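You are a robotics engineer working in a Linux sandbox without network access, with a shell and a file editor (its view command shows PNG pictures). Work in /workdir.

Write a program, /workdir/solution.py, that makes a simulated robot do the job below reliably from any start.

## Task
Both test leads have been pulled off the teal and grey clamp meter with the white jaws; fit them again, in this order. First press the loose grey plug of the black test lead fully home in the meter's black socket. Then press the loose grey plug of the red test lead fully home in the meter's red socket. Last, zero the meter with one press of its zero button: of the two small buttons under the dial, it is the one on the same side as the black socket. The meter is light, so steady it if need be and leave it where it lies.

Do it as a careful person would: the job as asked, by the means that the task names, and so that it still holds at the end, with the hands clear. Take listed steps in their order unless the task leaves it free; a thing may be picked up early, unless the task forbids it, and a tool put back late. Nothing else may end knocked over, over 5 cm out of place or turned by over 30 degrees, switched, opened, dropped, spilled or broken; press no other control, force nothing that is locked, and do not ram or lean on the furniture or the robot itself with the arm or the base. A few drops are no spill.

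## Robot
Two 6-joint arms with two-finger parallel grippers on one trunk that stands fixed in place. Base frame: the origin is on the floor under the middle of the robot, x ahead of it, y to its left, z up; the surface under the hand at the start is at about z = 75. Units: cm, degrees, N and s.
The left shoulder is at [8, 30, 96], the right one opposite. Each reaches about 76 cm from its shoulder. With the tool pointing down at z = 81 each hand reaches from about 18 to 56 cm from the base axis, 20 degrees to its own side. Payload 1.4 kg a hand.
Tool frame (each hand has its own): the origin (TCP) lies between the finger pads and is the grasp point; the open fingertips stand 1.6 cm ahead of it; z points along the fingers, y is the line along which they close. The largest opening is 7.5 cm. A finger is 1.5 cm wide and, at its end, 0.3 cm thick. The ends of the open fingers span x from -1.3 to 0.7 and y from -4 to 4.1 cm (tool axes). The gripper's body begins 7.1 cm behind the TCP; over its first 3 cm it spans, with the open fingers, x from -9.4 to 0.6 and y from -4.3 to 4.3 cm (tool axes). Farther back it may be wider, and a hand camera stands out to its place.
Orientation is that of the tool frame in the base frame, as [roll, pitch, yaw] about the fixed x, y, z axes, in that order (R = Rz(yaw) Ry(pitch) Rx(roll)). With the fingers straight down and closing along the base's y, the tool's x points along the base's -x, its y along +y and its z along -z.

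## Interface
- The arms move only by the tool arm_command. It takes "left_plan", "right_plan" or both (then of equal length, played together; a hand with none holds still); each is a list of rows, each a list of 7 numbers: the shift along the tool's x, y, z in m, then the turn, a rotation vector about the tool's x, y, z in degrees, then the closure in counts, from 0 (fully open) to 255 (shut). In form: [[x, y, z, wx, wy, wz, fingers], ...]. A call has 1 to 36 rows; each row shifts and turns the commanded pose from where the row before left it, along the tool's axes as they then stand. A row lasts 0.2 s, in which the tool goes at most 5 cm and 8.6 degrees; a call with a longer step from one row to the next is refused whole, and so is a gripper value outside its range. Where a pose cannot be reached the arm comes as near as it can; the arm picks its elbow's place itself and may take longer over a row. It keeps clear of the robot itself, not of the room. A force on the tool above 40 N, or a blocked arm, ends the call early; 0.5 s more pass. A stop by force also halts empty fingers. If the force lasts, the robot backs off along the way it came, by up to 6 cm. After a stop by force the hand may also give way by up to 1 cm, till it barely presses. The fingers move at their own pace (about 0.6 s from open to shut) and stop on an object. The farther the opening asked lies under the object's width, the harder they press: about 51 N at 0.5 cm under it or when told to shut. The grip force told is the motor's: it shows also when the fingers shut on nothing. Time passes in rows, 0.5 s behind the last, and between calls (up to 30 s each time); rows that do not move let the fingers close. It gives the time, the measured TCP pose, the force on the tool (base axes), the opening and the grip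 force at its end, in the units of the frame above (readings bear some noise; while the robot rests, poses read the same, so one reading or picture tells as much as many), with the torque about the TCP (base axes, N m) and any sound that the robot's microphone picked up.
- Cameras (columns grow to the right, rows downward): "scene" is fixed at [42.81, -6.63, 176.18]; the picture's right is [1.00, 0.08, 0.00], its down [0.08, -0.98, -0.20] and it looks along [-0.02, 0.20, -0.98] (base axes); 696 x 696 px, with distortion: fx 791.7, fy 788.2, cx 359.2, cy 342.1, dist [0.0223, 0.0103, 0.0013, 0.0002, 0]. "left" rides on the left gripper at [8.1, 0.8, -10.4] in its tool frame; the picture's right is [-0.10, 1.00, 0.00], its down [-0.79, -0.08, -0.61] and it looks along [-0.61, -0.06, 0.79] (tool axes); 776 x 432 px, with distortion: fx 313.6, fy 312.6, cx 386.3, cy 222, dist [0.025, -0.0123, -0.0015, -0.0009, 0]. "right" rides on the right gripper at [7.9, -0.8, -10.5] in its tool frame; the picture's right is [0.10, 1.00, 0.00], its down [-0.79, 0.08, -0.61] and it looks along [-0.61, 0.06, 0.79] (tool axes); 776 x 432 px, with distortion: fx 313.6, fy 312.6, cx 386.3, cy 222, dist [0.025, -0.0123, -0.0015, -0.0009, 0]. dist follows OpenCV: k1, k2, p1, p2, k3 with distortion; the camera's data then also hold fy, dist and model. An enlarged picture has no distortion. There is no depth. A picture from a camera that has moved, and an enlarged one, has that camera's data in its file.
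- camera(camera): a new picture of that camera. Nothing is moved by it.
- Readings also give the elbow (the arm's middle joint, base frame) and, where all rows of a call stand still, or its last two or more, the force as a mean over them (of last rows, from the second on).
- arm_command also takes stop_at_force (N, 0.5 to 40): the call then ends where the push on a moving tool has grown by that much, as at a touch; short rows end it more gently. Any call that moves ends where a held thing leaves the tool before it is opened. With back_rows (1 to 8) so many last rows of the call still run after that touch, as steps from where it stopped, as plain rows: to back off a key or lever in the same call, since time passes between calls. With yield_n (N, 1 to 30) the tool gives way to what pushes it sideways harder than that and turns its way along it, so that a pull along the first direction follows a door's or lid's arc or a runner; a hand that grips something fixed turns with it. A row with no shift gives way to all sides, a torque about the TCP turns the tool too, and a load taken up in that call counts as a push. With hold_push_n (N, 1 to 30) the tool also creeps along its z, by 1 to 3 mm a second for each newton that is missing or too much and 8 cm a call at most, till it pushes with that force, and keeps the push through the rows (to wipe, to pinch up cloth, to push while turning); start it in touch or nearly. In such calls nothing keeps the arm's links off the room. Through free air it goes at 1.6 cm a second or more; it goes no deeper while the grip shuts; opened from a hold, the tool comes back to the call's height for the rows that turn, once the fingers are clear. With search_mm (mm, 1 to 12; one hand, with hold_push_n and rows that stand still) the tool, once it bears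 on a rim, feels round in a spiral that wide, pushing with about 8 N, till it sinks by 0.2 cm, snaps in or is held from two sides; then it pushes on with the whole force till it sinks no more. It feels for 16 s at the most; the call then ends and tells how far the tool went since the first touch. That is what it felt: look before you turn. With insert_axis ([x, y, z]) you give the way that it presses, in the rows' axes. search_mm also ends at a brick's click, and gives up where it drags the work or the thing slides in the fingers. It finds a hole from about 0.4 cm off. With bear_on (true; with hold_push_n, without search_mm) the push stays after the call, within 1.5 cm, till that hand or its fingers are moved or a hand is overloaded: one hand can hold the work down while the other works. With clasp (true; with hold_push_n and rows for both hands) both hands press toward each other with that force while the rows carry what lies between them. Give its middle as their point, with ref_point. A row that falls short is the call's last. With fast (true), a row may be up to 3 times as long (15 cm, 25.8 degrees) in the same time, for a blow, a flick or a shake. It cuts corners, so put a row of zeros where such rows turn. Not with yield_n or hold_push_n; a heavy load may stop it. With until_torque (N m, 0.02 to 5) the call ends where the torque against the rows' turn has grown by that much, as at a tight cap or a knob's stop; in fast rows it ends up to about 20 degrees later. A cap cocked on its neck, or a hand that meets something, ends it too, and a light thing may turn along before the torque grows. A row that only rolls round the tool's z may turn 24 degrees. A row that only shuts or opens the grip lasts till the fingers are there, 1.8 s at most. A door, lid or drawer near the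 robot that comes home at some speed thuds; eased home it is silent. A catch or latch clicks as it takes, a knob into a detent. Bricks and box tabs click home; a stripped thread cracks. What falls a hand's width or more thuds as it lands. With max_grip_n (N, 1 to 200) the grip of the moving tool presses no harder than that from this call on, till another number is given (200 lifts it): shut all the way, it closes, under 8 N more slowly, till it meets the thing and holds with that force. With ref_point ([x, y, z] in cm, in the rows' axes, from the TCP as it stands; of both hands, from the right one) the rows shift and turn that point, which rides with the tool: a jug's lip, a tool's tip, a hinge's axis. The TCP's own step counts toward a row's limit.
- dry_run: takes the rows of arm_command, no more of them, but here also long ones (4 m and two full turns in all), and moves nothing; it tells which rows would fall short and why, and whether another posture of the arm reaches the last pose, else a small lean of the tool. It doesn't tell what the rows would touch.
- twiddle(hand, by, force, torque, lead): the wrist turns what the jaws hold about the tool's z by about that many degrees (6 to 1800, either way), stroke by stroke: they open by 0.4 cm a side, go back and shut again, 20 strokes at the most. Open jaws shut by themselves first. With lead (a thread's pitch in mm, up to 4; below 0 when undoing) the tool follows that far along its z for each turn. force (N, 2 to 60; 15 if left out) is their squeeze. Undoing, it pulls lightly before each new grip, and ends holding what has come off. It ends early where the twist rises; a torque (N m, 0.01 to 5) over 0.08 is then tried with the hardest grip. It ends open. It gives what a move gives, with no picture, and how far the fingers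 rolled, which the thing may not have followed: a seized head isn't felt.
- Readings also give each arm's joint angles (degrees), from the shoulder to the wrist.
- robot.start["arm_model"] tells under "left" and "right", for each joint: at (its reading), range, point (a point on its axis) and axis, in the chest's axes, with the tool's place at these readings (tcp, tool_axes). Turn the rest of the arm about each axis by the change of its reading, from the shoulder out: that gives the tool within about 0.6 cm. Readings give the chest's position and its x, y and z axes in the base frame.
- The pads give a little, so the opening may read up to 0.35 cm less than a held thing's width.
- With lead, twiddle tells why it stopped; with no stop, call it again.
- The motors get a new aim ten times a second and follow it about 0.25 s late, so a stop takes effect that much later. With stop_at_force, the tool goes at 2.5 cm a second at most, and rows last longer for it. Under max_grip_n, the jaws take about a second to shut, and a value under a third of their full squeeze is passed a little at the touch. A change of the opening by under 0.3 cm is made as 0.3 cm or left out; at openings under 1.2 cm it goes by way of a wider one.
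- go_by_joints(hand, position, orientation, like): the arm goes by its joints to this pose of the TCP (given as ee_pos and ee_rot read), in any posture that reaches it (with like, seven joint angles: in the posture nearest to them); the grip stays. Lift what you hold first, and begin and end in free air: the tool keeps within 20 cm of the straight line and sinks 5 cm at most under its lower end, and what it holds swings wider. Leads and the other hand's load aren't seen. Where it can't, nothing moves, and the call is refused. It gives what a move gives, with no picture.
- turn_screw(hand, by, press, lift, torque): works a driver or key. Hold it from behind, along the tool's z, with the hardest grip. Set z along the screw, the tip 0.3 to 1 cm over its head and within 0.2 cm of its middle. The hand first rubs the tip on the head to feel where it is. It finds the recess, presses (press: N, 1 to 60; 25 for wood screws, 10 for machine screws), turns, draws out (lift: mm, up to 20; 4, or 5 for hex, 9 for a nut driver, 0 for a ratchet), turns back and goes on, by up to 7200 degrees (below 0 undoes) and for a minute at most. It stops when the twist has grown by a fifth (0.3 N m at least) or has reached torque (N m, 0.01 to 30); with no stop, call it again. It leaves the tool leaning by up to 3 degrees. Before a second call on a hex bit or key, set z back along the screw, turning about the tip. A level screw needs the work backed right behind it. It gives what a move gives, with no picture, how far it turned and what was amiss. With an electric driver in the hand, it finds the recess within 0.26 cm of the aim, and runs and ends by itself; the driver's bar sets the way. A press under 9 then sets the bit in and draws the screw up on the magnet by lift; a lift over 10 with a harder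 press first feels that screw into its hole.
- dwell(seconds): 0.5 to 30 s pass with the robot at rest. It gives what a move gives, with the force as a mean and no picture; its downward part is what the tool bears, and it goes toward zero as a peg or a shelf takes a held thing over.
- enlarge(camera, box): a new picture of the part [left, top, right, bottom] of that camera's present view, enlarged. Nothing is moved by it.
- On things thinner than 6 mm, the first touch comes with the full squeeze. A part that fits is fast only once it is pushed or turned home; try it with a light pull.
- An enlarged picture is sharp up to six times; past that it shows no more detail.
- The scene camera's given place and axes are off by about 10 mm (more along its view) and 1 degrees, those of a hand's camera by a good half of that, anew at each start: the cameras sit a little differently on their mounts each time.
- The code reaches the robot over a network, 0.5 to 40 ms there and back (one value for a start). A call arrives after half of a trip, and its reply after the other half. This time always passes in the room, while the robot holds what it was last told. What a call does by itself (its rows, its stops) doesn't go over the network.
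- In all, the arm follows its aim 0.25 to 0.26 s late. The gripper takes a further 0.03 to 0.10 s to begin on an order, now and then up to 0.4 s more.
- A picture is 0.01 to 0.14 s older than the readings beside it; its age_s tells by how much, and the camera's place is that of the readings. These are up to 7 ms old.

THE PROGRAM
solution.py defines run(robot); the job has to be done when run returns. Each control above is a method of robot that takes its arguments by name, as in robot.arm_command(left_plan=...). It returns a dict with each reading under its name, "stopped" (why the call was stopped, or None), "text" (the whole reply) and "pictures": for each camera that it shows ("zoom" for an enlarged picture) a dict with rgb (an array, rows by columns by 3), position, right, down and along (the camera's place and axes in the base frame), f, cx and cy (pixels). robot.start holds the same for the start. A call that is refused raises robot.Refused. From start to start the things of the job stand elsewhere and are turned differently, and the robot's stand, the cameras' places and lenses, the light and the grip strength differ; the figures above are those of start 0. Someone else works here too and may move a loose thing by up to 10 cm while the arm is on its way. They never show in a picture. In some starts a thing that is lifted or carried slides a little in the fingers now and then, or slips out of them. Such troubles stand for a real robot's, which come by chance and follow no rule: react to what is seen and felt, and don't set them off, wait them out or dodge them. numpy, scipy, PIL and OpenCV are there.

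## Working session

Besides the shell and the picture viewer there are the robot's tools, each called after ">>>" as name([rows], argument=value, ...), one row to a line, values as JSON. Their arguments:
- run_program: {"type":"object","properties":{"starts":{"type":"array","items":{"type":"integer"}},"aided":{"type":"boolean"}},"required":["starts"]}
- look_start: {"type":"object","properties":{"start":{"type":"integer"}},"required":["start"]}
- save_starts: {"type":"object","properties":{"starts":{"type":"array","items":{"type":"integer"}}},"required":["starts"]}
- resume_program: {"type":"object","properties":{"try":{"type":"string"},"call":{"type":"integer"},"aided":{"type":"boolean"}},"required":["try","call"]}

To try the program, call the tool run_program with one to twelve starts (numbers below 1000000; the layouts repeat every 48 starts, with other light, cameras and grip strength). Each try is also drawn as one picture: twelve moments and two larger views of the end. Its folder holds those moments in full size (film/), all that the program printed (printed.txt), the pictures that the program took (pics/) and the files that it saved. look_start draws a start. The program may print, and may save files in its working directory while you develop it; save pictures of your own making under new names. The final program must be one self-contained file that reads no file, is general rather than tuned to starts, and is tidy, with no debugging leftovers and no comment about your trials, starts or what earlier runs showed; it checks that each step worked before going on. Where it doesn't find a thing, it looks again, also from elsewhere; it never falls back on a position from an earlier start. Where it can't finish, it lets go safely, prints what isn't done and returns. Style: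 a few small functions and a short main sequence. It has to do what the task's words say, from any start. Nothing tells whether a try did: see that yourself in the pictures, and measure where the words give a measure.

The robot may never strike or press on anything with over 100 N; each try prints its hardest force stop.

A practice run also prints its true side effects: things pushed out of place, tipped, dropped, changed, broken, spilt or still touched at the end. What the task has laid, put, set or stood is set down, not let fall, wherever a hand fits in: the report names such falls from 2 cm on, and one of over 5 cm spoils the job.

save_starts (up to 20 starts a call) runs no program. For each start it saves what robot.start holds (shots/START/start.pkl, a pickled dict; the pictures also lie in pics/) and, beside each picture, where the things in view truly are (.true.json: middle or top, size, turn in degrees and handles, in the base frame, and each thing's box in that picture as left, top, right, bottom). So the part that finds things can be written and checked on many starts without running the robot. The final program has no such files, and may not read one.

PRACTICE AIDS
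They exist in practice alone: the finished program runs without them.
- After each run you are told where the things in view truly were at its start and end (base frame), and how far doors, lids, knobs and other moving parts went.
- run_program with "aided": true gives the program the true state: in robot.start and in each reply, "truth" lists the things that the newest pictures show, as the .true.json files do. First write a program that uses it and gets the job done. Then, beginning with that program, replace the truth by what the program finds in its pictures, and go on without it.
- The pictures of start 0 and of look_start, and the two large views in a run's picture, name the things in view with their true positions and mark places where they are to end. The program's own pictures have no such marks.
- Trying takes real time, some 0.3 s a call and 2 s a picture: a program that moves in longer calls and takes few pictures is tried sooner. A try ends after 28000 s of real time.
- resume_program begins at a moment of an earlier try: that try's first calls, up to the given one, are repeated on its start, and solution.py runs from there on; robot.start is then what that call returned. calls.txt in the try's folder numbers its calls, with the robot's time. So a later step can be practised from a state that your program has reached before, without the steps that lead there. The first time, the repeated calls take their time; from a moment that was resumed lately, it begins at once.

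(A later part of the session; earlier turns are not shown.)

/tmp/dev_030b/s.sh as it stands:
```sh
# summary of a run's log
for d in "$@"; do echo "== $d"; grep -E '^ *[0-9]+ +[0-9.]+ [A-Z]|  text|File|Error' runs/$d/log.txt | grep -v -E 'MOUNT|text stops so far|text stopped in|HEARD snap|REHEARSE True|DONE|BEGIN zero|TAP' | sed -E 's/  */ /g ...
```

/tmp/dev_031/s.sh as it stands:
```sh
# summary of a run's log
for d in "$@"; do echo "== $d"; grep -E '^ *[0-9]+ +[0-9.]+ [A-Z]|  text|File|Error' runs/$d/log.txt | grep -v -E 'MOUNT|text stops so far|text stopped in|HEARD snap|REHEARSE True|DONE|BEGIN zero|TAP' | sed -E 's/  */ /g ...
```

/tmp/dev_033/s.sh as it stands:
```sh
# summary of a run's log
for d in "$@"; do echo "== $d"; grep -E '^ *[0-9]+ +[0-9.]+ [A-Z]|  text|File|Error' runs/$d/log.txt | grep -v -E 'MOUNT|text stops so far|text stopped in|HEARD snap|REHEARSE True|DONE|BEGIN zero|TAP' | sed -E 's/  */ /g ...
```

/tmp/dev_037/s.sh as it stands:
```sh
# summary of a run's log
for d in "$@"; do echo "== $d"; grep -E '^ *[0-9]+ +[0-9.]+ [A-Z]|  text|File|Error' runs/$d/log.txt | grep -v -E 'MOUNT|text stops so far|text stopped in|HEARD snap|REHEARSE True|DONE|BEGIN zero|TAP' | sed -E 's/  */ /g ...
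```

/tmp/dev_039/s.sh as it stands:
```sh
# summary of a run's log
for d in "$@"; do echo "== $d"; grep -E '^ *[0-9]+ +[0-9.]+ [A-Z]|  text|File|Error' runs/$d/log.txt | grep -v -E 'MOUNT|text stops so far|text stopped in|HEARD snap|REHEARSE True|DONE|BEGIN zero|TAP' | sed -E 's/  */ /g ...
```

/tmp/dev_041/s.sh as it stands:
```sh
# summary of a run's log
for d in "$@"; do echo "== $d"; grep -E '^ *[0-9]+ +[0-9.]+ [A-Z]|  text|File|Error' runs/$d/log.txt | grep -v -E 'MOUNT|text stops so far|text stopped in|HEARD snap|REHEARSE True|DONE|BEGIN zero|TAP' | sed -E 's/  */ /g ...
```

```bash
cd /workdir; cat dev/p4_arm.py dev/p5_plan.py
```

```text
# ---------------------------------------------------------------- the arms

SHOULDER = {"left": np.array([6.0, 30, 96]), "right": np.array([6.0, -30, 96])}
OTHER = {"left": "right", "right": "left"}
LINKS, HAND, WRIST_BEND = np.array([26.39, 25.22, 7.39]), np.array([4.4, 0, 16.72]), 13.78
LIMITS = np.array([[-120, -80, 0, -84, -80, -113], [120, 100, 150, 84, 80, 113]])
PLAY = np.array([0.7, 1.6, 1.2, 1.6, 1.4, 1.2])
STIFFNESS = np.array([1.4, 1.35, 1.35, 0.135, 0.135, 0.1])
DOWN = np.diag([-1.0, 1, -1])
TIP, LENS = np.array([0.69, 0, 1.45]), np.array([8, 0, -10.4])
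HOVER = 6.0
TRUNK = [(np.eye(4), (-50, -60, 0), (18, 60, 86.2), 0)] + [(frame(place), -96 * Z, 0 * Z, 8) for place in SHOULDER.values()]


def tool(origin, heading, tilt=0.0, roll=0.0):
    """A pose with the fingers down, leaning by tilt toward heading, that is, away from the hand's camera."""
    return frame(origin, spin(heading, Z) @ spin(tilt, -Y) @ spin(roll, X) @ DOWN)


def heading_of(T):
    return bearing(np.cross(T[..., :3, 1], Z))


def joints_of(side, T):
    """Swing, shoulder, elbow, and the wrist's pitch, yaw and roll for a tool pose; the elbow is 0 if out of reach."""
    upper, fore, short = LINKS
    wrist = apply(T, -HAND) - SHOULDER[side]
    R = spin(bearing(wrist), -Z) @ T[..., :3, :3]
    pitch, yaw = np.arctan2(R[..., 0, 2], R[..., 2, 2]) % (2 * np.pi), np.arcsin(np.clip(R[..., 1, 2], -1, 1))
    out, up = norm(wrist[..., :2], axis=-1) - 2 - short * np.sin(pitch), wrist[..., 2] - short * np.cos(pitch)
    elbow = np.arccos(np.clip((out ** 2 + up ** 2 - upper ** 2 - fore ** 2) / (2 * upper * fore), -1, 1))
    shoulder = np.arctan2(out, up) - np.arctan2(fore * np.sin(elbow), upper + fore * np.cos(elbow))
    bend, roll = pitch - shoulder - elbow - np.radians(WRIST_BEND), np.arctan2(R[..., 1, 0], R[..., 1, 1])
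    return np.stack([bearing(wrist), *np.degrees([shoulder, elbow, bend, yaw, roll])], -1)


def skeleton(side, joints):
    """The elbow and the two joints of the wrist."""
    slopes = np.cumsum(joints[..., 1:4] + WRIST_BEND * Z, -1)
    return apply(frame(SHOULDER[side], spin(joints[..., 0], Z)), np.cumsum(spin(slopes, Y) @ Z * LINKS[:, None], -2) + 2 * X)


def pose_at(side, joints):
    R = spin(joints[..., 0], Z) @ spin(joints[..., 1:4].sum(-1) + WRIST_BEND, Y) @ spin(joints[..., 4], -X) @ spin(joints[..., 5], Z)
    return frame(skeleton(side, joints)[..., 2, :] + R @ HAND, R)


def levers(side, T, point):
    """How a point of the tool moves for a degree of each joint."""
    joints = joints_of(side, T)
    return 10 * (apply(pose_at(side, joints + 0.1 * np.eye(6)), point) - apply(pose_at(side, joints), point))


def trunk_room(T):
    return clearance(balls(apply(T, [(7.8, 0, -11), (-3.9, 0, -6.4), (-1.6, 0, -1.1)]), (1.5, 5.2, 2.6)), TRUNK)


def leeway(side, T):
    """Degrees to the nearest joint limit, or their like to full stretch and to the trunk; the camera meets the forearm before the wrist's own limit."""
    q = joints_of(side, T)
    stretch = 195 * (0.992 - np.cos(np.radians(q[..., 2] / 2)))
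    return np.min([np.minimum(q - LIMITS[0], LIMITS[1] - q).min(-1), stretch, 72 + abs(q[..., 5]) / 4 - q[..., 3], 3 * trunk_room(T) - 3], 0)


def roomy_shift(side, T, shift):
    """This shift of the tool, with as much of a shift aside as the joints ask."""
    asides = block((-1, -0.5, 0, 0.5, 1), (-1, -0.5, 0, 0.5, 1), (0,)) * 0.7 * norm(shift)
    return shift + asides[(leeway(side, shifted(T, shift + asides)).clip(max=8) - norm(asides, axis=1)).argmax()]


def hover(side, T, height=HOVER):
    """Above a tool pose, and back from it as it leans, so that the camera has the place in sight; where there is no room for that, it leans less."""
    overs = np.array([shifted(over, roomy_shift(side, over, height * Z - 4 * over[:3, 2] * [1, 1, 0])) for over in T @ frame(R=spin(np.array([0, 10, 20]), Y))])
    x, _, z = (apply(inv(overs), T[:3, 3]) - LENS).T
    return overs[(leeway(side, overs).clip(max=8) + 70 * (-x / z).clip(max=0.29) - (0, 2, 4)).argmax()]


def between(A, B, share):
    step = turn_of(A[:3, :3].T @ B[:3, :3])
    return frame(A[:3, 3] + np.multiply.outer(share, B[:3, 3] - A[:3, 3]), A[:3, :3] @ spin(share, step))


def steps(A, B, length, rotation=6.0):
    count = max(norm(B[:3, 3] - A[:3, 3]) / length, degrees_between(A, B) / rotation, 1e-6)
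    return list(between(A, B, np.linspace(0, 1, int(np.ceil(count)) + 1)[1:]))


def paced(path, length, rotation):
    """Poses along a path, evenly spaced by at most length and rotation, with a gentle start and end."""
    sizes = np.maximum(norm(np.diff(path[:, :3, 3], axis=0), axis=1) / length, degrees_between(path[1:], path[:-1]) / rotation) + 1e-6
    ends = np.cumsum([0, *sizes])
    paces = np.cumsum([0.4] + [1] * int(ends[-1]) + [0.5, 0.2])
    places = np.interp(paces * ends[-1] / paces[-1], ends, np.arange(len(ends))).clip(0, len(sizes) - 1e-9)
    return [between(path[int(place)], path[int(place) + 1], place % 1) for place in places]


def route(side, A, B):
    """The way from one pose to another by the joints, clear of the trunk and never lower than the straight way."""
    start, end = joints_of(side, np.array([A, B]))
    shares = np.linspace(0, 1, int(abs(end - start).max() / 2) + 3)[1:-1]
    path = pose_at(side, start + shares[:, None] * (end - start))
    path[:, 2, 3] = np.maximum(path[:, 2, 3], A[2, 3] + shares * (B[2, 3] - A[2, 3]))
    path[:, 0, 3] += np.maximum(0, min(2.5, trunk_room(A), trunk_room(B)) - trunk_room(path))
    return np.array([A, *path, B])


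class Arm(Camera):
    """One arm with its camera: `aim` is the commanded pose, `pose` the one that is read, `held` that of a plug in the fingers,
    and `drift` and `lean` how things lie for this arm, compared with what the scene camera shows."""

    def __init__(self, link, side):
        super().__init__(link, side)
        self.side, self.outward, self.opening = side, np.sign(SHOULDER[side][1]), 7.5
        self.mount, self.calibrated, self.senses, self.drift, self.lean = np.eye(4), False, np.ones(6), np.zeros(3), np.eye(3)
        self.way = self.colour = self.held = self.taken = self.awaited = None
        self.aim = self.tool_pose(link.start)
        self.lens = inv(self.aim) @ self.told
        self.read(link.start)

    def tool_pose(self, reply):
        return frame(reply[self.side + "_ee_pos"], Rotation.from_euler("xyz", reply[self.side + "_ee_rot"], degrees=True).as_matrix())

    def read(self, reply):
        self.reply, self.pose, self.gap = reply, self.tool_pose(reply), reply[self.side + "_finger_gap"]
        self.told, self.fix = self.pose @ self.lens, self.pose @ self.mount @ inv(self.pose)
        self.hidden = [apply(self.pose, part) for part in finger_parts(self.gap).values()]

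    def plan(self, poses):
        path, closure = np.array([self.aim, *poses]), int(np.clip(round(255 * (1 - self.opening / 7.5)), 0, 255))
        return {self.side + "_plan": [[*map(float, step[:3, 3] / 100), *map(float, turn_of(step[:3, :3])), closure] for step in inv(path[:-1]) @ path[1:]]}

    def play(self, poses, may_stall=False, **options):
        """Run through poses, one row each."""
        if self.awaited:
            need(self.awaited not in self.link.sounds, "the awaited sound has come")
            need("pop" not in self.link.sounds, "a plug has come out")
        for first in range(0, len(poses), 36):
            self.read(self.link.call("arm_command", **self.plan(poses[first:first + 36]), **options))
            stopped, short = self.reply["stopped"], "short by" in self.reply["text"]
            self.aim = self.pose if stopped or short else poses[first:first + 36][-1]
            need(not stopped or may_stall and "blocked" in stopped, f"the {self.side} arm has {stopped}")
            need(not short or norm((poses[-1] - self.pose)[:3, 3]) < 4 and degrees_between(poses[-1], self.pose) < 12, "a pose is out of reach")

    def until(self, sound, action):
        """Do something, but move no more once the sound is heard; tells whether it was."""
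        self.awaited, self.link.sounds = sound, self.link.sounds.replace(sound, "")
        try:
            action()
        except Trouble:
            if sound not in self.link.sounds:
                raise
        finally:
            self.awaited = None
        return sound in self.link.sounds

    def slide(self, shift, length=1.5):
        self.play(steps(self.aim, shifted(self.aim, shift), length))

    def travel(self, goal, length=4.0):
        self.play(paced(route(self.side, self.aim, goal), length, 2 * length))
        if norm(self.aim[:3, 3] - self.pose[:3, 3]) > 3.5 or degrees_between(self.aim, self.pose) > 9:
            self.aim = self.pose

    def rise(self, shift):
        """Go up by a shift, and by as much more as the hand has been bearing down."""
        self.slide(roomy_shift(self.side, self.aim, shift) + max(0, self.pose[2, 3] - self.aim[2, 3] - 0.5) * Z)

    def settle(self, goal, way):
        """Come to rest at goal with every joint's friction taken up as for going on along way."""
        aim = self.aim @ inv(self.pose) @ goal
        joints, further = joints_of(self.side, np.array([aim, shifted(aim, way)]))
        rates = further - joints + [0.15, 0.06, 0.15, -0.06, 0, 0.5]
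        self.way, self.senses = way, np.sign(rates - 0.3 * np.sign(rates[0]) * np.eye(6)[4])
        before = pose_at(self.side, joints - self.senses * PLAY)
        above = shifted(before, min(0, (self.aim - before)[:3, 3] @ way + 1) * way)
        self.play(steps(self.aim, above, 1.5) + steps(above, before, 1.5) + [before, *between(before, aim, np.array([0.4, 0.7, 0.9, 1, 1]))])

    def nudge(self, shift, length=0.5):
        """Shift the fingertips after settling, without turning any joint back."""
        joints = joints_of(self.side, self.aim)
        trials = pose_at(self.side, joints + np.diag(self.senses))
        effects = np.hstack([apply(trials, TIP) - apply(self.aim, TIP), 0.035 * turn_of(trials[:, :3, :3] @ self.aim[:3, :3].T)])
        goal = pose_at(self.side, joints + self.senses * nnls(effects.T, np.append(shift, np.zeros(3)))[0])
        self.play(steps(self.aim, goal, length) + [goal])

    def grip(self, opening):
        self.opening = opening
        self.play([self.aim] * 3)

    def release(self):
        """Open a little, and back off the way the hand came."""
        self.colour = self.held = None
        if self.opening == 0 and self.gap > 0.2:
            self.grip(min(7.5, 1.2 * self.gap + 0.6))
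        if self.way is not None:
            way, self.way, start = self.way, None, self.pose
            self.slide(-(HOVER - 1) * way, 1.0)
            for _ in range(2):
                gone = (start - self.pose)[:3, 3] @ way
                if gone < HOVER - 1:
                    self.rise((gone - HOVER) * way)

    def withdraw(self, pose):
        """Open wide and go back over an earlier pose, which sheds a lead that has wound round a finger since."""
        self.grip(7.5)
        self.travel(shifted(pose, roomy_shift(self.side, pose, 3 * Z)))

    def press(self, point, force):
        """Bear straight down with a point of the tool, winding each joint up by as much as it gives under that force; then ease off."""
        aim, joints = joints_of(self.side, np.array([self.aim, self.pose]))
        wound = joints - force * levers(self.side, self.pose, point)[:, 2] / np.radians(100) / STIFFNESS
        ramps = np.vstack([np.linspace(aim, wound, 20)[1:], [wound] * 3, np.linspace(wound, joints, 12)[1:]])
        self.play(list(pose_at(self.side, ramps)), may_stall=True)

    def advance(self, spot, beyond):
        """Bring the fingertips on to a spot, aiming somewhat beyond it."""
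        for _ in range(2):
            miss = spot - apply(self.pose, TIP)
            if miss @ self.way > 0.2:
                self.nudge(miss + beyond * self.way, 0.3)

    def tap(self):
        """Lower the fingertips in tiny steps by the shoulder alone, so that they neither skid nor bounce."""
        for _ in range(76):
            self.play([self.dipped(self.aim, 0.06)])

    def flinch(self):
        """Snatch the fingertips up by the shoulder alone, so that they do not scrape."""
        self.play(steps(self.aim, self.dipped(self.pose, -7), 14, 25), fast=True)

    def dipped(self, pose, degrees):
        return pose_at(self.side, joints_of(self.side, pose) + degrees * np.eye(6)[1])

    def calibrate(self):
        """Find how the camera sits on its mount from the fingertips it shows, over a few backgrounds if need be."""
        self.opening, fits = 2.6, []
        for x, y, heading in ((33, 20, -30), (30, 12, -50), (38, 10, -30), (28, 26, 0)):
            if all(share < 0.85 for share, _ in fits):
                self.travel(tool((x, y * self.outward, 91), heading * self.outward, 5))
                self.fix, self.hidden = np.eye(4), []
                view = self.look(apply(self.pose, block((-1, 0.7), (-1.3, 1.3), (-0.5, 1.45))), 1.8)
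                starts = self.pose @ frame(np.array([0 * X, 0.8 * X, -0.8 * X, 0.6 * Y, -0.6 * Y]))
                pose, share, _ = best_fit(view, finger_model(self.gap), starts, (1.0, 0.8, 0.5, 0.3, 0.2, 0.1, 0.05),
                                          slack=(1, 1, 1, 0.3, 0.3, 0.3), prior=self.pose)
                fits.append((share, inv(pose) @ self.pose))
        self.mount, self.calibrated = max(fits, key=lambda pair: pair[0])[1], True


# ---------------------------------------------------------------- room for the hands

HOPELESS = 100.0


def bench_top(height=TABLE):
    return [(np.eye(4), (-100, -200, 0), (200, 200, height), 0)]


def inland(bench, places):
    """How far ahead places have to be shifted to lie well behind the bench's front edge."""
    front = (bench.spots[:, 0] + 0.3 * abs(bench.spots[:, 1] - places[..., None, 1])).min(-1)
    return np.clip(front + 4 - places[..., 0], 0, 8)


def meter_solids(meter):
    """The case, the jaws, the trigger and the dial."""
    return [(meter, (-1.8, -2.5, -2.6), (13.8, 2.5, -0.5), 0.5), (meter, (14, -1.9, -1.8), (21.4, 1.9, -1.3), 0.5),
            (meter, (8.5, 0, -3), (15, 5, -0.5), 0), (meter, (5, -1.5, 0), (8, 1.5, 0.6), 0)]


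def plug_solids(colour, plug, seated=True):
    """The barrel and the tail; the room under the tail of a seated plug cannot be reached from above."""
    height, tail_height, _, length = PLUG_SIZES[colour]
    return [(plug, (0, 0, 0.3), (0, 0, height - 0.4), 0.55), (plug, (0, 0, 0 if seated else tail_height), (length + 2, 0, tail_height), 0.45)]


def underside(colour, plug):
    return apply(plug, PLUGS[colour]["barrel"])[..., 2].min(-1)


def fingers(T, gap):
    """Points on the fingers of a tool at T, as balls."""
    ends = [np.linspace(part[:4], part[4:], 5).reshape(-1, 2, 2, 3) for part in finger_parts(gap).values()]
    return balls(apply(T, np.vstack([np.linspace(end[:, 0], end[:, 1], 6).reshape(-1, 3) for end in ends])))


def hand(T, gap):
    """Balls that fill the rest of the hand: the fingers' carriages, the body, the motor and the camera."""
< truncated lines 290-447 >
...es, and the tails of plugs in these seats, come to other solids."""
    tails, room = balls(apply(seats, np.outer(range(1, 7), X) + PLUG_SIZES[colour][1] * Z), 0.5), clearance(fingers(poses, 1.4), others)
    return 1.5 * shortfall(room - 0.15, 0.85) + 30 * ramp(room, 0.5, 0.15) ** 2 + shortfall(clearance(tails, others), 1)


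def press_costs(bench, side):
    """The costs and the tool poses, in the meter's frame, of pressing the zero button on a bare meter; best is upright and along its long side."""
    heading, tilt, roll = grid(range(0, 360, 12), range(10, 61, 7), (-24, -12, 0, 12, 24))
    meter, presses = bench.meters[side], tool(ZERO, heading, tilt, roll) @ frame(-TIP)
    costs = awkwardness(side, meter @ presses, 0, bench_top(meter[2, 3] - 3.1) + meter_solids(meter)[1:], 1.3)
    return costs + (tilt / 16) ** 2 + (roll / 8) ** 2 + 1.5 * presses[:, 1, 1] ** 2, presses


def jostle(presses, colour, seat):
    """How near a hand that presses the button comes to a seated plug."""
    solids = plug_solids(colour, seat)
    return shortfall(clearance(fingers(presses, 0), solids), 1.3) + shortfall(clearance(hand(presses, 0), solids), 1.2)


def hindrance(bench, colour, lead):
    """For each way to turn a plug in its socket, how much harder that makes what is left to do."""
    costs, presses = map(np.concatenate, zip(*(press_costs(bench, side) for side in SHOULDER)))
    best = np.argsort(costs)[:300]
    costs, presses = costs[best] + sum(jostle(presses[best], *seated) for seated in bench.seated.items()), presses[best]
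    total = np.array([(costs + jostle(presses, colour, seat)).min().clip(0, 40) for seat in SEATS[colour]])
    if colour == "black":
        seats, by_flip = SEATS["red"], []
        for tools in np.split(barrel_grasps("red"), 2):
            poses = seats @ tools[:-1, None]
            costs = np.min([seat_reach(bench, side, poses) for side in SHOULDER], 0) + lead_costs("red", lead, seats) + blindness("red", inv(tools[:-1]))
            best = np.unravel_index(np.argsort(costs, None)[:200], costs.shape)
            costs = costs[best].clip(max=60) + np.array([crowding("red", poses[best], seats[best[1]], plug_solids("black", black)) for black in SEATS["black"]])
            by_flip.append(np.sort(costs)[:, :6].clip(max=90).mean(1))
        total += np.clip(by_flip, 0, 30).mean(0) + np.maximum(np.min(by_flip, 0) - 15, 0)
    return total - total.min()


def bend_costs(bench, colour, lead, helds, straight=None):
    """How far the lead has to bend for each way to turn a plug over its socket; the hand's heading for a straight lead tells which way round."""
    seats = SEATS[colour]
    bend = (bearing(lead.course - SOCKETS[colour]) - bearing(seats[:, :3, 0]) + 180) % 360 - 180
    if straight is not None:
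        bend = bend + 360 * np.round((straight[:, None] - heading_of(bench.meter @ seats @ inv(helds)[:, None]) - bend) / 360)
    return np.minimum(5 * (bend / 150) ** 2, 18)


def seat_costs(bench, side, colour, helds, lead, straight=None):
    """The costs of all ways to turn plugs held like this over their socket."""
    seats = SEATS[colour]
    poses = seats @ inv(helds)[:, None]
    cost = seat_reach(bench, side, poses) + lead_costs(colour, lead, seats) + bench.doubt(colour + " seat", seats)
    for other, seat in bench.seated.items():
        cost += crowding(colour, poses, seats, plug_solids(other, seat))
    return cost + blindness(colour, helds) + bend_costs(bench, colour, lead, helds, straight) + bench.hindrance


def detour_cost(bench, colour, lead):
    """The cost of laying a plug down to seat it from the best of all grasps; it grows each time that this has not been enough."""
    best = min(seat_costs(bench, side, colour, inv(barrel_grasps(colour)), lead).min() for side in SHOULDER)
    return min(best + 48 + 10 * bench.failures(colour + " rest"), 88)


def stand_off(take):
    """Where the hand that is to take over a plug waits, with the plug in sight."""
    return frame(4.5 * Z) @ take @ frame(-4.5 * Z)


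def turned_with(straight, giver, plug, take):
    """The heading at which the hand that takes over a plug would have a straight lead, from that for the hand that gives it."""
    return straight + heading_of(level(plug) @ take) - heading_of(giver)


def choose_meeting(bench, giver, colour, held, lead, straight, clear=None):
    """Where to hold up a plug by its tail for the other hand: the cost, the plug's pose, and that hand's grasp."""
    taker, takes, holder = OTHER[giver], barrel_grasps(colour), inv(held)
    sights = balls(np.linspace(apply(takes, LENS) + 2.3 * Z, Z, 30, axis=1))
    take_costs = (shortfall(apart(hand(takes, 2.2), hand(holder, 0.7)), 1.5)
                  + 5 * ramp(apart(sights, np.vstack([fingers(holder, 0.7), hand(holder, 0.7)])), 1.0, 0.2)
                  + shortfall(np.minimum(*(apart(fingers(takes, gap), fingers(holder, 1.2)) for gap in (1, 2.2))) - 0.35, 0.8))
    later = take_costs[:, None] + seat_costs(bench, taker, colour, inv(takes), lead)
    x, y, yaw, roll, pitch = grid((30, 37, 44), (-12, 0, 12), range(0, 360, 15), range(-75, 76, 15), (-30, -15, 0, 15))
    plugs = frame(np.column_stack([x, y, np.full_like(x, TABLE + 14)]), spin(yaw, Z) @ spin(pitch, Y) @ spin(roll, X))
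    span = apply(bench.meter, lead.anchor) - plugs[:, :3, 3]
    base = shortfall(leeway(giver, plugs @ holder), 25) + norm(span, axis=1) / 12 + (angle(span, plugs[:, :3, 0]) / 120) ** 2
    base += 1.5 * tautness(drawn(colour, lead), norm(span, axis=1) - 3) + inland(bench, plugs[:, :3, 3]) / 4 + bench.doubt("meeting", plugs)
    options = []
    for k in np.argsort(later.min(1))[:6]:
        bends = partial(bend_costs, bench, colour, lead, inv(takes[k, None]))
        cost = base + (later[k] + bends(turned_with(straight, plugs @ holder, plugs, takes[k])) - bends()).min(1)
        cost += sum(shortfall(leeway(taker, plugs @ pose), 25) for pose in (takes[k], stand_off(takes[k]))) / 2
        best = np.argsort(cost)[:150]
        limbs = limb(giver, plugs[best] @ holder, 0.7), limb(taker, plugs[best] @ takes[k], 2.2)
        ways_in = limb(taker, shifted(plugs[best] @ stand_off(takes[k]), (5 * np.sign(SHOULDER[taker][1]) * Y + Z) * np.arange(3)[:, None, None]), 2.2)
        room = np.min([apart(limbs[0][:, -8:], limbs[1]), apart(limbs[0], limbs[1][:, -8:]), apart(limbs[0], ways_in).min(0) - 3], 0)
        cost = cost[best] + shortfall(room, 7) + sum(shortfall(clearance(part, bench_top()) - 3, 5) for part in limbs)
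        options.append((cost, room, plugs[best], takes[k, None]))
    costs, rooms, plugs, takes = map(np.array, zip(*options))
    return first_clear(costs, rooms, clear, plugs, takes)


def direct_grasps(bench, side, colour, plug, lead, solids):
    """Grasps by the barrel, from which the plug can be seated; the closing pads may set a leaning plug straighter."""
    shuts, pivot = barrel_grasps(colour), 0.4 * PLUG_SIZES[colour][0] * Z
    later = seat_costs(bench, side, colour, inv(shuts), lead, heading_of(plug @ shuts) + lead.ease).min(1)
    for roll in (0, 10, 20, 28):
        righting, opening = frame(pivot, spin(-np.sign(plug[2, 1]) * roll, X)) @ frame(-pivot), 2.6 + roll / 40
        poses = plug @ righting @ shuts
        costs = awkwardness(side, poses, opening, solids + bench_top(underside(colour, plug)), 0.35) + discomfort(poses) / 2 + roll / 4
        for cost, after, shut in zip(costs, later, shuts):
            yield Grasp(cost + min(after, bench.detour), side, opening, righting @ shut, shut, -righting[:3, 2], "seat" if after < bench.detour else "lay down")


def indirect_grasps(bench, side, colour, plug, lead, solids):
    """Grasps by the tail, for handing the plug over, and across the barrel, for laying it down elsewhere."""
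    (height, tail_height, neck, _), detour = PLUG_SIZES[colour], bench.detour + 5
    for rod, opening in (frame((neck + 0.9, 0, tail_height)), 1.9), (frame(0.5 * height * Z, spin(-90, Y)), 2.4):
        tools, depths = rod_grasps(plug, rod)
        costs = awkwardness(side, plug @ tools, opening, solids + bench_top(underside(colour, plug) - 0.2), 0.4) + discomfort(plug @ tools) / 2
        costs += shortfall(clearance(fingers(tools, opening), plug_solids(colour, np.eye(4), seated=False)), 0.35) + 5 * (depths < 0.5)
        for k in np.argsort(costs)[:8]:
            straight = heading_of(plug @ tools[k]) + lead.ease
            after = 12 + choose_meeting(bench, side, colour, inv(tools[k]), lead, straight)[0] if rod[0, 3] and costs[k] < HOPELESS else np.inf
            way = inv(plug)[:3, :3] @ (tools[k][:3, 1] @ plug[2, :3] * (plug @ tools[k])[:3, 1] - Z)
            yield Grasp(costs[k] + min(after, detour), side, opening, tools[k], tools[k], unit(way), "hand over" if after < detour else "lay down")


def grasps(bench, colour, plugs, lead):
    """The ways to take a plug, best first; plugs tells where it lies for each arm that may take it."""
    found = []
    for kind in (direct_grasps, indirect_grasps):
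        if all(grasp.cost > 18 for grasp in found):
            found += [grasp._replace(cost=grasp.cost + bench.doubt(colour + side, grasp.tool)) for side, plug in plugs.items()
                      for grasp in kind(bench, side, colour, plug, lead, bench.solids(bench.meters[side])) if grasp.cost < HOPELESS]
    return sorted(found, key=lambda grasp: grasp.cost)


def hold_costs(bench, side, near):
    """The costs and the poses, in the meter's frame, of grips across the meter's case or its jaws, best near this place along it."""
    x, flip, tilt = grid((0, 2, 4, 6, 16.8), (0, 180), range(0, 41, 8))
    holds, meter = tool(np.column_stack([x, 0 * x, -1.9 - 0.3 * (x > 15)]), flip, tilt) @ frame(0.4 * X - TIP), bench.meters[side]
    cost = awkwardness(side, meter @ holds, 7.5, bench_top(meter[2, 3] - 3.1) + bench.solids(meter), 0.6)
    return cost + 15 * ramp(leeway(side, meter @ holds), 12, 0) ** 2 + abs(x - near) / 3 + discomfort(meter @ holds) + bench.doubt("hold", holds), holds


def choose_pull(bench, side, colour, held, plug, lead, clear=None):
    """For drawing a pinned lead out: the other hand's grip on the meter, this hand's pose meanwhile, and its shift."""
    end, anchor = apply(plug, PLUGS[colour]["lead"][:32].mean(0)), apply(bench.meter, lead.anchor)
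    heading, tilt, roll = grid(heading_of(plug @ inv(held)) + np.arange(-60, 61, 20), range(0, 46, 15), range(-45, 46, 15))
    waits = tool((0, 0, 0), heading, tilt, roll)
    waits = shifted(waits, end - apply(waits @ held @ inv(plug), end))
    wait_costs = awkwardness(side, waits, 1, bench_top() + bench.solids(bench.meter), 1.5) + degrees_between(waits, plug @ inv(held)) / 30
    wait_costs += shortfall(underside(colour, waits @ held) - TABLE + 0.5, 1.5)
    veer, rise = grid(range(-75, 76, 25), (20, 35, 55))
    shifts = anchor + spin(bearing(end - anchor) + veer, Z) @ spin(rise, -Y) @ X * (lead.free + lacking(colour, lead) + 5) - end
    ends = shifted(waits[:, None], shifts)
    pull_costs = wait_costs[:, None] + shortfall(leeway(side, ends), 14) + abs(veer) / 25 + rise / 20 + shortfall(30 - abs(ends[..., 1, 3]), 8)
    costs, holds = hold_costs(bench, OTHER[side], lead.anchor[0])
    best, limbs = np.argsort(costs)[:20], (limb(side, waits[:, None], 1), limb(side, ends, 1))
    helpers = limb(OTHER[side], shifted(bench.meter @ holds[best, None], np.outer((0, HOVER), Z)), 7.5)
    rooms = np.array([np.minimum(apart(limbs[0], np.vstack(helper)), apart(limbs[1], helper[0])) for helper in helpers])
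    return first_clear(costs[best, None, None] + pull_costs + shortfall(rooms + 2, 9), rooms, clear, holds[best, None, None], waits[:, None], frame(shifts))


def choose_puller(bench, colour, plug, lead):
    """The side that should take a plug with a pinned lead, so that the other can steady the meter."""
    def cost(side):
        ways = grasps(bench, colour, {side: shifted(plug, bench.arms[side].drift)}, lead)
        return ways[0].cost + choose_pull(bench, side, colour, inv(ways[0].shut), shifted(plug, first_lift(plug, lead)), lead)[0] if ways else np.inf
    return min(SHOULDER, key=cost)


def choose_haul(bench, side):
    """The cost, the grip on the meter and the meter's new pose, for sliding it all or most of the way back to where it lay."""
    (costs, holds), shares = hold_costs(bench, side, 6), np.array([1, 0.8, 0.5])
    goals = between(level(bench.meter), level(bench.home), shares)[:, None]
    return cheapest(costs + shortfall(leeway(side, shifted(goals @ holds, bench.arms[side].drift)), 14) + 40 * (1 - shares[:, None]), holds, goals)


def choose_rest(bench, arm):
    """The tool's pose for standing its plug on a bare spot, as upright as it can, and handy for a new grasp.
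    Once let go, the plug keeps about a third of its turn, and its tail trails after a shift to the side."""
    here, plug, lead, takes = arm.pose @ arm.held, level(bench.plug), bench.lead, barrel_grasps(arm.colour)
    spots, turns = np.repeat(bench.spots, 7, 0), np.tile(np.arange(-90, 91, 30), len(bench.spots))
    kept = 0.3 * (bearing((inv(plug) @ here)[:3, 0]) + turns) - np.clip(2.2 * apply(inv(plug), spots)[:, 1], -50, 50)
    retakes = frame(spots, spin(kept, Z) @ plug[:3, :3])[:, None] @ takes
    later = np.min([np.maximum(20 - leeway(side, shifted(retakes, other.drift)), 0) + seat_costs(bench, side, arm.colour, inv(takes), lead).min(1)
                    for side, other in bench.arms.items()], (0, 2))
    taut = tautness(lead, norm(spots - apply(bench.meter, lead.anchor), axis=1))
    spot_costs = (later + inland(bench, spots - 4 * X)) / 2 + norm(spots - plug[:3, 3], axis=1) / 3 + 5 * taut
    spot_costs += shortfall(leeway(arm.side, frame(spots + arm.drift, spin(turns, Z) @ arm.pose[:3, :3])) + 20, 20) / 5
    best, (tilt, roll) = np.argsort(spot_costs)[:250], grid(range(-15, 46, 10), range(-45, 46, 15))
    poses = tool(spots[best, None] + arm.drift, heading_of(arm.pose) + turns[best, None], tilt, roll)
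    lowest = np.minimum(apply(poses @ arm.held, THE_PLUG[arm.colour].corners)[..., 2].min(-1), apply(poses, TIP)[..., 2] - 0.5)
    poses = shifted(poses, (TABLE + 1.5 - lowest)[..., None] * Z)
    plugs = poses @ arm.held
    cost = (spot_costs[best, None] + angle(plugs[..., :3, 2], Z) / 6 + degrees_between(plugs, here) / 40 + bench.doubt(arm.colour + " rest", poses)).ravel()
    poses = poses.reshape(-1, 4, 4)
    best = np.argsort(cost + shortfall(leeway(arm.side, poses), 14))[:400]
    return cheapest(cost[best] + awkwardness(arm.side, poses[best], 2, bench_top() + bench.solids(bench.meters[arm.side]), 1.5), poses[best])[1]


def choose_press(bench, side):
    """Cost and tool pose, in the meter's frame, of the best way to put the shut fingertips on the zero button."""
    costs, presses = press_costs(bench, side)
    for colour, seat in bench.seated.items():
        costs = costs + jostle(presses, colour, seat)
    return cheapest(costs + bench.doubt("press", presses), presses)
```

```bash
cd /workdir; sed -n 60,135p dev/p5_plan.py | head -5; grep -n "def " dev/p5_plan.py | head -40; sed -n '/^def awkwardness/,/^def press_costs/p' dev/p5_plan.py
```

```text
    """How near tool poses, and the way down to them, bring the arm to its limits and the hand to solids."""
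    cost = shortfall(np.minimum(leeway(side, poses), leeway(side, shifted(poses, HOVER * Z)) + 3), 14)
    ok = cost < HOPELESS
    if ok.any():
        cost[ok] += shortfall(clearance(fingers(poses[ok], gap), solids), room) + shortfall(clearance(hand(poses[ok], gap), solids), 1.2)
8:def bench_top(height=TABLE):
12:def inland(bench, places):
18:def meter_solids(meter):
24:def plug_solids(colour, plug, seated=True):
30:def underside(colour, plug):
34:def fingers(T, gap):
40:def hand(T, gap):
47:def limb(side, T, gap):
54:def shortfall(have, want):
59:def awkwardness(side, poses, gap, solids, room):
68:def discomfort(poses):
73:def cheapest(costs, *stacks):
78:def first_clear(costs, rooms, clear, *stacks):
102:def read_lead(view, colour, plug, meter):
123:def first_lift(plug, lead):
128:def lacking(colour, lead):
133:def drawn(colour, lead):
138:def tautness(lead, span):
142:def lead_costs(colour, lead, seats):
170:def barrel_grasps(colour):
177:def rod_grasps(plug, rod):
187:def seat_reach(bench, side, poses):
193:def blindness(colour, helds):
198:def crowding(colour, poses, seats, others):
204:def press_costs(bench, side):
212:def jostle(presses, colour, seat):
218:def hindrance(bench, colour, lead):
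236:def bend_costs(bench, colour, lead, helds, straight=None):
245:def seat_costs(bench, side, colour, helds, lead, straight=None):
255:def detour_cost(bench, colour, lead):
261:def stand_off(take):
266:def turned_with(straight, giver, plug, take):
271:def choose_meeting(bench, giver, colour, held, lead, straight, clear=None):
299:def direct_grasps(bench, side, colour, plug, lead, solids):
311:def indirect_grasps(bench, side, colour, plug, lead, solids):
325:def grasps(bench, colour, plugs, lead):
335:def hold_costs(bench, side, near):
343:def choose_pull(bench, side, colour, held, plug, lead, clear=None):
362:def choose_puller(bench, colour, plug, lead):
364:    def cost(side):
def awkwardness(side, poses, gap, solids, room):
    """How near tool poses, and the way down to them, bring the arm to its limits and the hand to solids."""
    cost = shortfall(np.minimum(leeway(side, poses), leeway(side, shifted(poses, HOVER * Z)) + 3), 14)
    ok = cost < HOPELESS
    if ok.any():
        cost[ok] += shortfall(clearance(fingers(poses[ok], gap), solids), room) + shortfall(clearance(hand(poses[ok], gap), solids), 1.2)
    return cost


def discomfort(poses):
    """A hand that leans far sees the bench poorly."""
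    return ((np.degrees(np.arcsin(np.clip(-poses[..., 2, 0], -1, 1))) - 12) / 18) ** 2


def cheapest(costs, *stacks):
    best = np.unravel_index(costs.argmin(), costs.shape)
    return costs[best], *(np.broadcast_to(stack, (*costs.shape, 4, 4))[best] for stack in stacks)


def first_clear(costs, rooms, clear, *stacks):
    """The cheapest choice for two arms that passes the test; those like one that fails, or with no more room, cost more."""
    costs = costs + np.zeros_like(rooms)
    for _ in range(30):
        cost, *choice = cheapest(costs, *stacks)
        if cost >= HOPELESS or clear is None or clear(*choice):
            return cost, *choice
        failed = costs.argmin()
        costs += 3 * (rooms < rooms.flat[failed] + 0.7) + 3 * (norm((stacks[-1] - choice[-1])[..., :3, 3], axis=-1) < 0.01)
    return HOPELESS, *choice


# ---------------------------------------------------------------- leads

class Lead(NamedTuple):
    """In the meter's frame: where a lead stays put and where it heads for, its length up to there if the meter may hold it, the turn that
    straightens it, and whether the other lead lies across it near its plug."""
    anchor: np.ndarray
    course: np.ndarray
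    free: float
    ease: float
    crossed: bool


def read_lead(view, colour, plug, meter):
    """A lead counts as pinned if it heads into the meter's case or goes out of sight at its edge, and does not show on its face.
    One that just touches the case, or passes under the raised jaws, may still catch there."""
    points, shows = trace_lead(view, colour, plug)
    near = np.vstack([apply(plug, (0.7, 0, PLUG_SIZES[colour][1])), points[:9]])
    crossed = (colours(view.sample(view.project(np.linspace(near[:-1], near[1:], 24))))[RIVAL[colour]] > 0.6).any()
    points, plug = apply(inv(meter), points) * [1, 1, 0] - 1.55 * Z, inv(meter) @ plug
    onward = points + (points - points[np.maximum(np.arange(len(points)) - 3, 0)])
    gaps, gaps_onward = (clearance(balls(course[:, None]), meter_solids(np.eye(4))) for course in (points, onward))
    lengths, first = LEAD_STEP * np.arange(len(points)), np.append(gaps[:-1] < 0.5, True).argmax()
    spare, there = lengths - norm(points - SOCKETS[colour], axis=1), slice(first, first + 10)
    lost = gaps_onward[first] < -0.6 or ((shows < 0.25) & (gaps < 0.3))[there].any() or gaps[-1] < 1.3 and first + 4 > len(points)
    caught = (lost or gaps[first] < 0.5) and ((shows > 0.5) & (gaps < -0.9))[there].sum() < 4 and spare[first] < 22
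    pinned = caught and lost
    last = first if pinned else np.append(spare[:-1] > 12, True).argmax()
    chords = np.unwrap([bearing(plug[:3, 0]), *bearing(points[:last + 1] - plug[:3, 3]), bearing(points[last] - SOCKETS[colour])], period=360)
    course = points[last] + 8 * pinned * unit(plug[:3, 3] - points[last]) * [1, 1, 0]
    lead = Lead(points[first if caught else last], course, lengths[first] if caught else np.inf, chords[-1] - chords[0], crossed and not pinned)
    return lead if pinned and lead.anchor[0] < JAWS[0, 0] else drawn(colour, lead)


def first_lift(plug, lead):
    """Up, no farther than a short, pinned lead allows; toward the lead, or away from it to get out from under the other one."""
    return min(3.2, 0.5 + 0.3 * lead.free) * Z + (-3.2 if lead.crossed else 1.2) * plug[:3, 0] * [1, 1, 0]


def lacking(colour, lead):
    """By how much a pinned lead is too short for its plug to be brought to the socket."""
    return round(norm((lead.anchor - SOCKETS[colour])[:2]) + 12 - lead.free, 6)


def drawn(colour, lead):
    """The lead once it is long enough."""
    return lead._replace(free=lead.free + lacking(colour, lead)) if lacking(colour, lead) > 0 else lead


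def tautness(lead, span):
    return np.maximum(span - lead.free - 2, 0)


def lead_costs(colour, lead, seats):
    """For plugs seated in these ways, how near tail and lead will pass to what has to stay clear."""
    _, tail_height, _, length = PLUG_SIZES[colour]
    tails, share = apply(seats, block(np.linspace(1, length, 5), (0,), (tail_height,))), np.linspace(0, 1, 30)[:, None]
    ends = tails[:, -1:]
    curves = (1 - share) ** 2 * ends + 2 * share * (1 - share) * (ends + 8 * seats[:, None, :3, 0]) + share ** 2 * lead.course
    trails = np.concatenate([tails, curves], 1)
    keep_clear = [(curves, SOCKETS[colour]), (trails, ZERO)] + [(trails, SOCKETS["red"])] * (colour == "black")
    over_dial = HOPELESS * (colour == "red") * ramp(norm((apply(seats, DIAL) - DIAL)[:, :2], axis=1), 5, 3) ** 2
    return 10 * ramp(seats[:, 0, 0], 0.1, 0.9) + over_dial + sum(1.5 * shortfall(norm((points - place)[..., :2], axis=-1).min(1) + 0.1, 3.2) for points, place in keep_clear)


# ---------------------------------------------------------------- choosing grasps

class Grasp(NamedTuple):
    """The tool's pose in the plug's frame as the fingers begin to shut and once they have, and what follows on the grasp."""
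    cost: float
    side: str
    opening: float
    tool: np.ndarray
    shut: np.ndarray
    way: np.ndarray
    sequel: str


SEATS = {colour: frame(place + SEATED * Z, spin(np.arange(0, 360, 6), Z)) for colour, place in SOCKETS.items()}


def barrel_grasps(colour):
    """The tool in the plug's frame, with its pads on both sides of the barrel."""
    flip, tilt = grid((0, 180), range(0, 46, 5))
    poses, lowest = tool((0, 0, 0), flip, tilt), {"black": 0.9, "red": 0.38}[colour] + 0.44 * np.sin(np.radians(tilt))
    return shifted(poses, lowest[:, None] * Z - apply(poses, (0.25, 0, 1.45)))


def rod_grasps(plug, rod):
    """The tool in the plug's frame, from about above, with its pads on both sides of a round part that lies along the rod's x,
    and how far the fingertips reach past that part's middle."""
    up = (plug @ rod)[2, :3]
    roll, flip, tilt, depth = grid(range(-30, 31, 10), (0, 180), range(-10, 41, 10), (0.25, 0.6))
    poses = tool((0, 0, 0), flip, tilt)
    poses = shifted(poses, (0.4 * abs(np.sin(np.radians(tilt))) - depth)[:, None] * Z - apply(poses, np.outer(0.2 + 0.1 * np.sign(tilt), X)[:, None] + 1.45 * Z)[:, 0])
    return rod @ frame(R=spin(roll - np.degrees(np.arctan2(up[1], up[2])), X)) @ poses, depth


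def seat_reach(bench, side, poses):
    meter = bench.meters[side]
    cost = awkwardness(side, meter @ poses, 1.7, bench_top(meter[2, 3] - 3.1) + meter_solids(meter), 0.3)
    return cost + 15 * ramp(leeway(side, meter @ poses), 12, 0) ** 2 + 2 * discomfort(meter @ poses)


def blindness(colour, helds):
    """The hand's camera sees little past a tail that points at it, least past a low one."""
    return 36 / PLUG_SIZES[colour][1] * ramp(-helds[:, 2, :1], 0.5, 0.707) ** 2


def crowding(colour, poses, seats, others):
    """How near the fingers at these poses, and the tails of plugs in these seats, come to other solids."""
    tails, room = balls(apply(seats, np.outer(range(1, 7), X) + PLUG_SIZES[colour][1] * Z), 0.5), clearance(fingers(poses, 1.4), others)
    return 1.5 * shortfall(room - 0.15, 0.85) + 30 * ramp(room, 0.5, 0.15) ** 2 + shortfall(clearance(tails, others), 1)


def press_costs(bench, side):
```

```bash
cd /workdir; W=250 N=400 sh dev/s.sh 043_start330 | grep -v -E 'REHEARSE|SURVEY' | cut -c1-220 | head -150
```

```text
== 043_start330

22 PLUG black [35.13 5.52 75.04] h139 ease 69 
24 GRASP right seat [36.23 7.13 75.29] h138 cost 1.1 flip 1 h-42 t22 r7 right 0 | 31 TAKEN 0.99 | 38 CARRY yaw 120 sl0 h32 t18 r-1 | 51 PRESS 17 | 56 INSERT True
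70 PLUG red [ 31.99 -11.99 75.5 ] h119 ease 57 
72 GRASP right hand over [ 32.91 -10.7 75.79] h117 cost 39.1 flip 0 h117 t6 r0 right 0 | 80 TAKEN 0.56 | 83 BEGIN hand_over | 97 TAKEN 0.97
99 text right hand out of reach, approached as far as the arm can: row 3 (row 3: the arm would meet the robot's body; short by 0.7 cm and 0.0 degrees)
100 text right hand out of reach, approached as far as the arm can: row 1 (row 1: the arm would meet the robot's body; short by 1.2 cm and 0.0 degrees)
101 text right hand out of reach, approached as far as the arm can: row 1 (row 1: the arm would meet the robot's body; short by 1.3 cm and 0.0 degrees) | 107 CARRY yaw -174 sl0 h-77 t46 r1
111 text left hand out of reach, approached as far as the arm can: row 8 (row 8: the arm can't take that pose from this posture; short by 1.6 cm and 1.0 degrees)
111 PRINT Lifting the plug again: a pose is out of reach. | 112 INSERT False
113 PRINT AGAIN: the socket is out of reach with this grasp. | 114 BEGIN lay_down
136 PLUG red [34.81 -6.48 75.09] h176 ease 2  CROSSED
138 GRASP right seat [35.55 -4.71 75.15] h176 cost 23.8 flip 1 h-4 t32 r4 right 0 | 146 TAKEN 1.0 | 153 CARRY yaw 168 sl0 h85 t33 r1 | 198 PRESS 17
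201 PRINT Lifting the plug again: it does not snap home. | 202 INSERT False | 206 CARRY yaw 168 sl0 h76 t30 r4 | 222 PRESS 17 | 238 PRESS 17
254 PRINT Lifting the plug again: it does not snap home. | 255 INSERT False
255 PRINT AGAIN: the plug is not in yet. | 255 BEGIN lay_down
279 PLUG red [32.11 -8.3 75.19] h147 ease 29 
286 PRINT AGAIN: the plug is not where it was.
299 PLUG red [32.11 -8.3 75.19] h147 ease 29 
308 GRASP right seat [32.48 -6.57 75.32] h146 cost 49.3 flip 1 h-35 t20 r2 right 10 | 316 TAKEN 0.99 | 323 CARRY yaw 174 sl4 h82 t30 r3
337 PRINT Lifting the plug again: the meter is not where it was. | 338 INSERT False | 342 CARRY yaw 180 sl4 h86 t30 r3
352 PRINT Lifting the plug again: the plug has turned in the fingers. | 353 INSERT False
353 PRINT AGAIN: the plug is not in yet. | 354 BEGIN lay_down
378 PLUG red [34.83 -5.25 75.45] h-179 ease 41  CROSSED
380 GRASP left hand over [36.29 -4.35 77.08] h-177 cost 48.5 flip 1 h3 t13 r-0 right 0 | 388 TAKEN 0.56 | 391 BEGIN hand_over
391 LATE
```

```bash
cd /workdir; grep -n HEARD runs/043_start333/log.txt; tail -45 runs/043_start333/log.txt | cut -c1-230
```

```text
161:123 262.3 HEARD snap
223:171 330.1 HEARD snap
266:206 374.6 HEARD click, click
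176 334.6 INSERT True
177 337.0   move r 3 [54.86 -7.71 86.72] h73 t28 r-1 lag [0.16 0.27 0.78] F [-0.4  0.4  0. ] gap 7.5 lee9
178 338.7   move r 6 [ 48.05 -20.76  86.6 ] h91 t28 r5 lag [ 0.18 -0.1   0.43] F [ 0.4  1.1 -0.2] gap 7.5 lee18
179 343.1   move r 18 [ 24.96 -44.98  94.08] h-35 t15 r0 lag [ 0.04 -0.02 -0.08] F [1.6 0.  0.4] gap 7.5 lee15
180 343.1  fit scene meter [55.35 -8.18 76.84] z[0.01 0.02 1.  ] h86 0.74 340 moved [ 0.5   0.04 -1.26] 1
180 343.1 SURVEY [54.74 -8.22 78.1 ] z[0.01 0.02 1.  ] h86 ['black', 'red'] False
180 343.1 BEGIN zero_meter
182 351.5   move r 23 [52.66 -4.92 86.42] h132 t7 r-10 lag [ 0.31  0.45 -0.54] F [-8.5 -5.  -0.9] gap 0.0 lee8
183 351.5  fit right meter [54.68 -7.28 78.56] z[-0.02  0.04  1.  ] h87 0.86 308 moved [0.16 0.03 0.15] 1
183 351.5  settle [ 0.78  1.63 -2.88] 1.3
184 357.4   move r 9 [53.57 -2.98 83.72] h134 t8 r-11 lag [ 0.14  0.14 -0.71] F [-5.5 -3.8  0.3] gap 0.0 lee6
185 357.4  fit right meter [54.7  -7.27 78.62] z[-0.02  0.04  1.  ] h87 0.71 245 moved [0.02 0.01 0.06] 0
185 357.4  nudge [-0.08 -0.44 -2.47]
186 359.7   move r 7 [53.47 -3.21 81.44] h134 t7 r-11 lag [ 0.07 -0.09 -0.95] F [-1.7 -3.   1.8] gap 0.0 lee9
187 359.7  fit right meter [54.68 -7.22 78.63] z[-0.01  0.04  1.  ] h87 0.70 219 moved [-0.02  0.05  0.02] 0
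187 359.7 TAP
188 360.8   move r 1 [53.47 -3.21 81.43] h134 t7 r-11 lag [ 0.05 -0.1  -0.99] F [-1.8 -1.3  1.4] gap 0.0 lee9
189 361.6   move r 1 [53.4  -3.25 81.29] h134 t7 r-11 lag [ 0.11 -0.07 -0.91] F [1.5 0.7 0.7] gap 0.0 lee9
190 362.3   move r 1 [53.41 -3.27 81.27] h134 t7 r-11 lag [ 0.08 -0.06 -0.94] F [0.2 0.7 2.2] gap 0.0 lee9
191 363.1   move r 1 [53.35 -3.39 80.99] h134 t7 r-11 lag [ 0.13  0.05 -0.72] F [-7.2 -4.7  0.8] gap 0.0 lee9
192 364.1   move r 1 [53.26 -3.36 80.88] h134 t7 r-11 lag [ 0.21  0.02 -0.66] F [-10.9  -5.9  -0.2] gap 0.0 lee9
193 364.9   move r 1 [53.26 -3.36 80.9 ] h134 t7 r-11 lag [ 0.19  0.01 -0.74] F [-0.8 -0.9  0.4] gap 0.0 lee9
194 365.6   move r 1 [53.26 -3.36 80.9 ] h134 t7 r-11 lag [ 0.18 -0.   -0.79] F [-1.9 -1.2  1.4] gap 0.0 lee9
195 366.4   move r 1 [53.25 -3.34 80.89] h134 t7 r-11 lag [ 0.17 -0.03 -0.83] F [-2.9 -2.6  0.8] gap 0.0 lee9
196 367.1   move r 1 [53.28 -3.35 80.77] h134 t7 r-11 lag [ 0.13 -0.03 -0.77] F [-3.1 -1.7  1.3] gap 0.0 lee9
197 367.9   move r 1 [53.26 -3.32 80.77] h134 t7 r-11 lag [ 0.13 -0.07 -0.82] F [ 0.7 -0.1  0.7] gap 0.0 lee9
198 368.6   move r 1 [53.29 -3.29 80.78] h134 t7 r-11 lag [ 0.09 -0.11 -0.89] F [0.  0.6 1.3] gap 0.0 lee9
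199 369.4   move r 1 [53.12 -3.43 80.51] h134 t7 r-10 lag [ 0.25  0.03 -0.67] F [-10.6  -5.5   0.9] gap 0.0 lee9
200 370.1   move r 1 [53.08 -3.43 80.5 ] h134 t8 r-10 lag [ 0.27  0.02 -0.72] F [-5.9 -2.9 -0.3] gap 0.0 lee9
201 370.8   move r 1 [53.07 -3.41 80.5 ] h134 t8 r-10 lag [ 0.27 -0.01 -0.77] F [-2.9 -2.2  0.7] gap 0.0 lee9
202 371.6   move r 1 [53.08 -3.4  80.5 ] h134 t7 r-10 lag [ 0.24 -0.03 -0.83] F [-1.5 -0.9  0.7] gap 0.0 lee9
203 372.3   move r 1 [53.07 -3.39 80.49] h134 t7 r-10 lag [ 0.24 -0.05 -0.87] F [-1.9 -0.1  1. ] gap 0.0 lee9
204 373.1   move r 1 [53.14 -3.46 80.38] h134 t7 r-10 lag [ 0.15  0.01 -0.82] F [-2.7 -2.9  0.4] gap 0.0 lee9
205 373.8   move r 1 [53.11 -3.41 80.39] h134 t7 r-10 lag [ 0.17 -0.05 -0.88] F [-0.3  0.3  0.6] gap 0.0 lee9
206 374.6 HEARD click, click
206 374.6   move r 1 [53.11 -3.42 80.37] h134 t7 r-10 lag [ 0.15 -0.05 -0.92] F [-8.7 -5.5  1. ] gap 0.0 lee9
207 375.3   move r 1 [54.19 -2.71 86.43] h134 t6 r-16 lag [0.22 0.07 0.4 ] F [-5.  -2.9 -1.2] gap 0.0 lee10
207 375.3 DONE zero_meter
208 377.0   move r 5 [53.93 -2.72 91.08] h134 t6 r-16 lag [0.4  0.28 0.75] F [-7.8 -4.9 -3.5] gap 0.0 lee4
209 377.9   move r 2 [53.05 -3.32 92.8 ] h134 t6 r-16 lag [ 0.32 -0.01  0.38] F [7.9 4.2 1.4] gap 0.0 lee6
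210 379.9   move r 3 [53.02 -3.35 92.73] h134 t6 r-16 lag [0.35 0.02 0.45] F [-3.9 -2.3 -1.8] gap 7.5 lee6
211 385.4   move r 24 [ 24.75 -44.96  94.3 ] h-34 t15 r0 lag [ 0.25 -0.04 -0.3 ] F [ 2.3 -0.9  0.7] gap 7.5 lee15
212 385.4  fit scene meter [55.36 -8.17 76.81] z[0.01 0.02 1.  ] h86 0.73 336 moved [ 0.62  0.05 -1.29] 0
212 385.4 SURVEY [54.73 -8.21 78.1 ] z[0.01 0.02 1.  ] h86 ['black', 'red'] True
212 385.4 END
```

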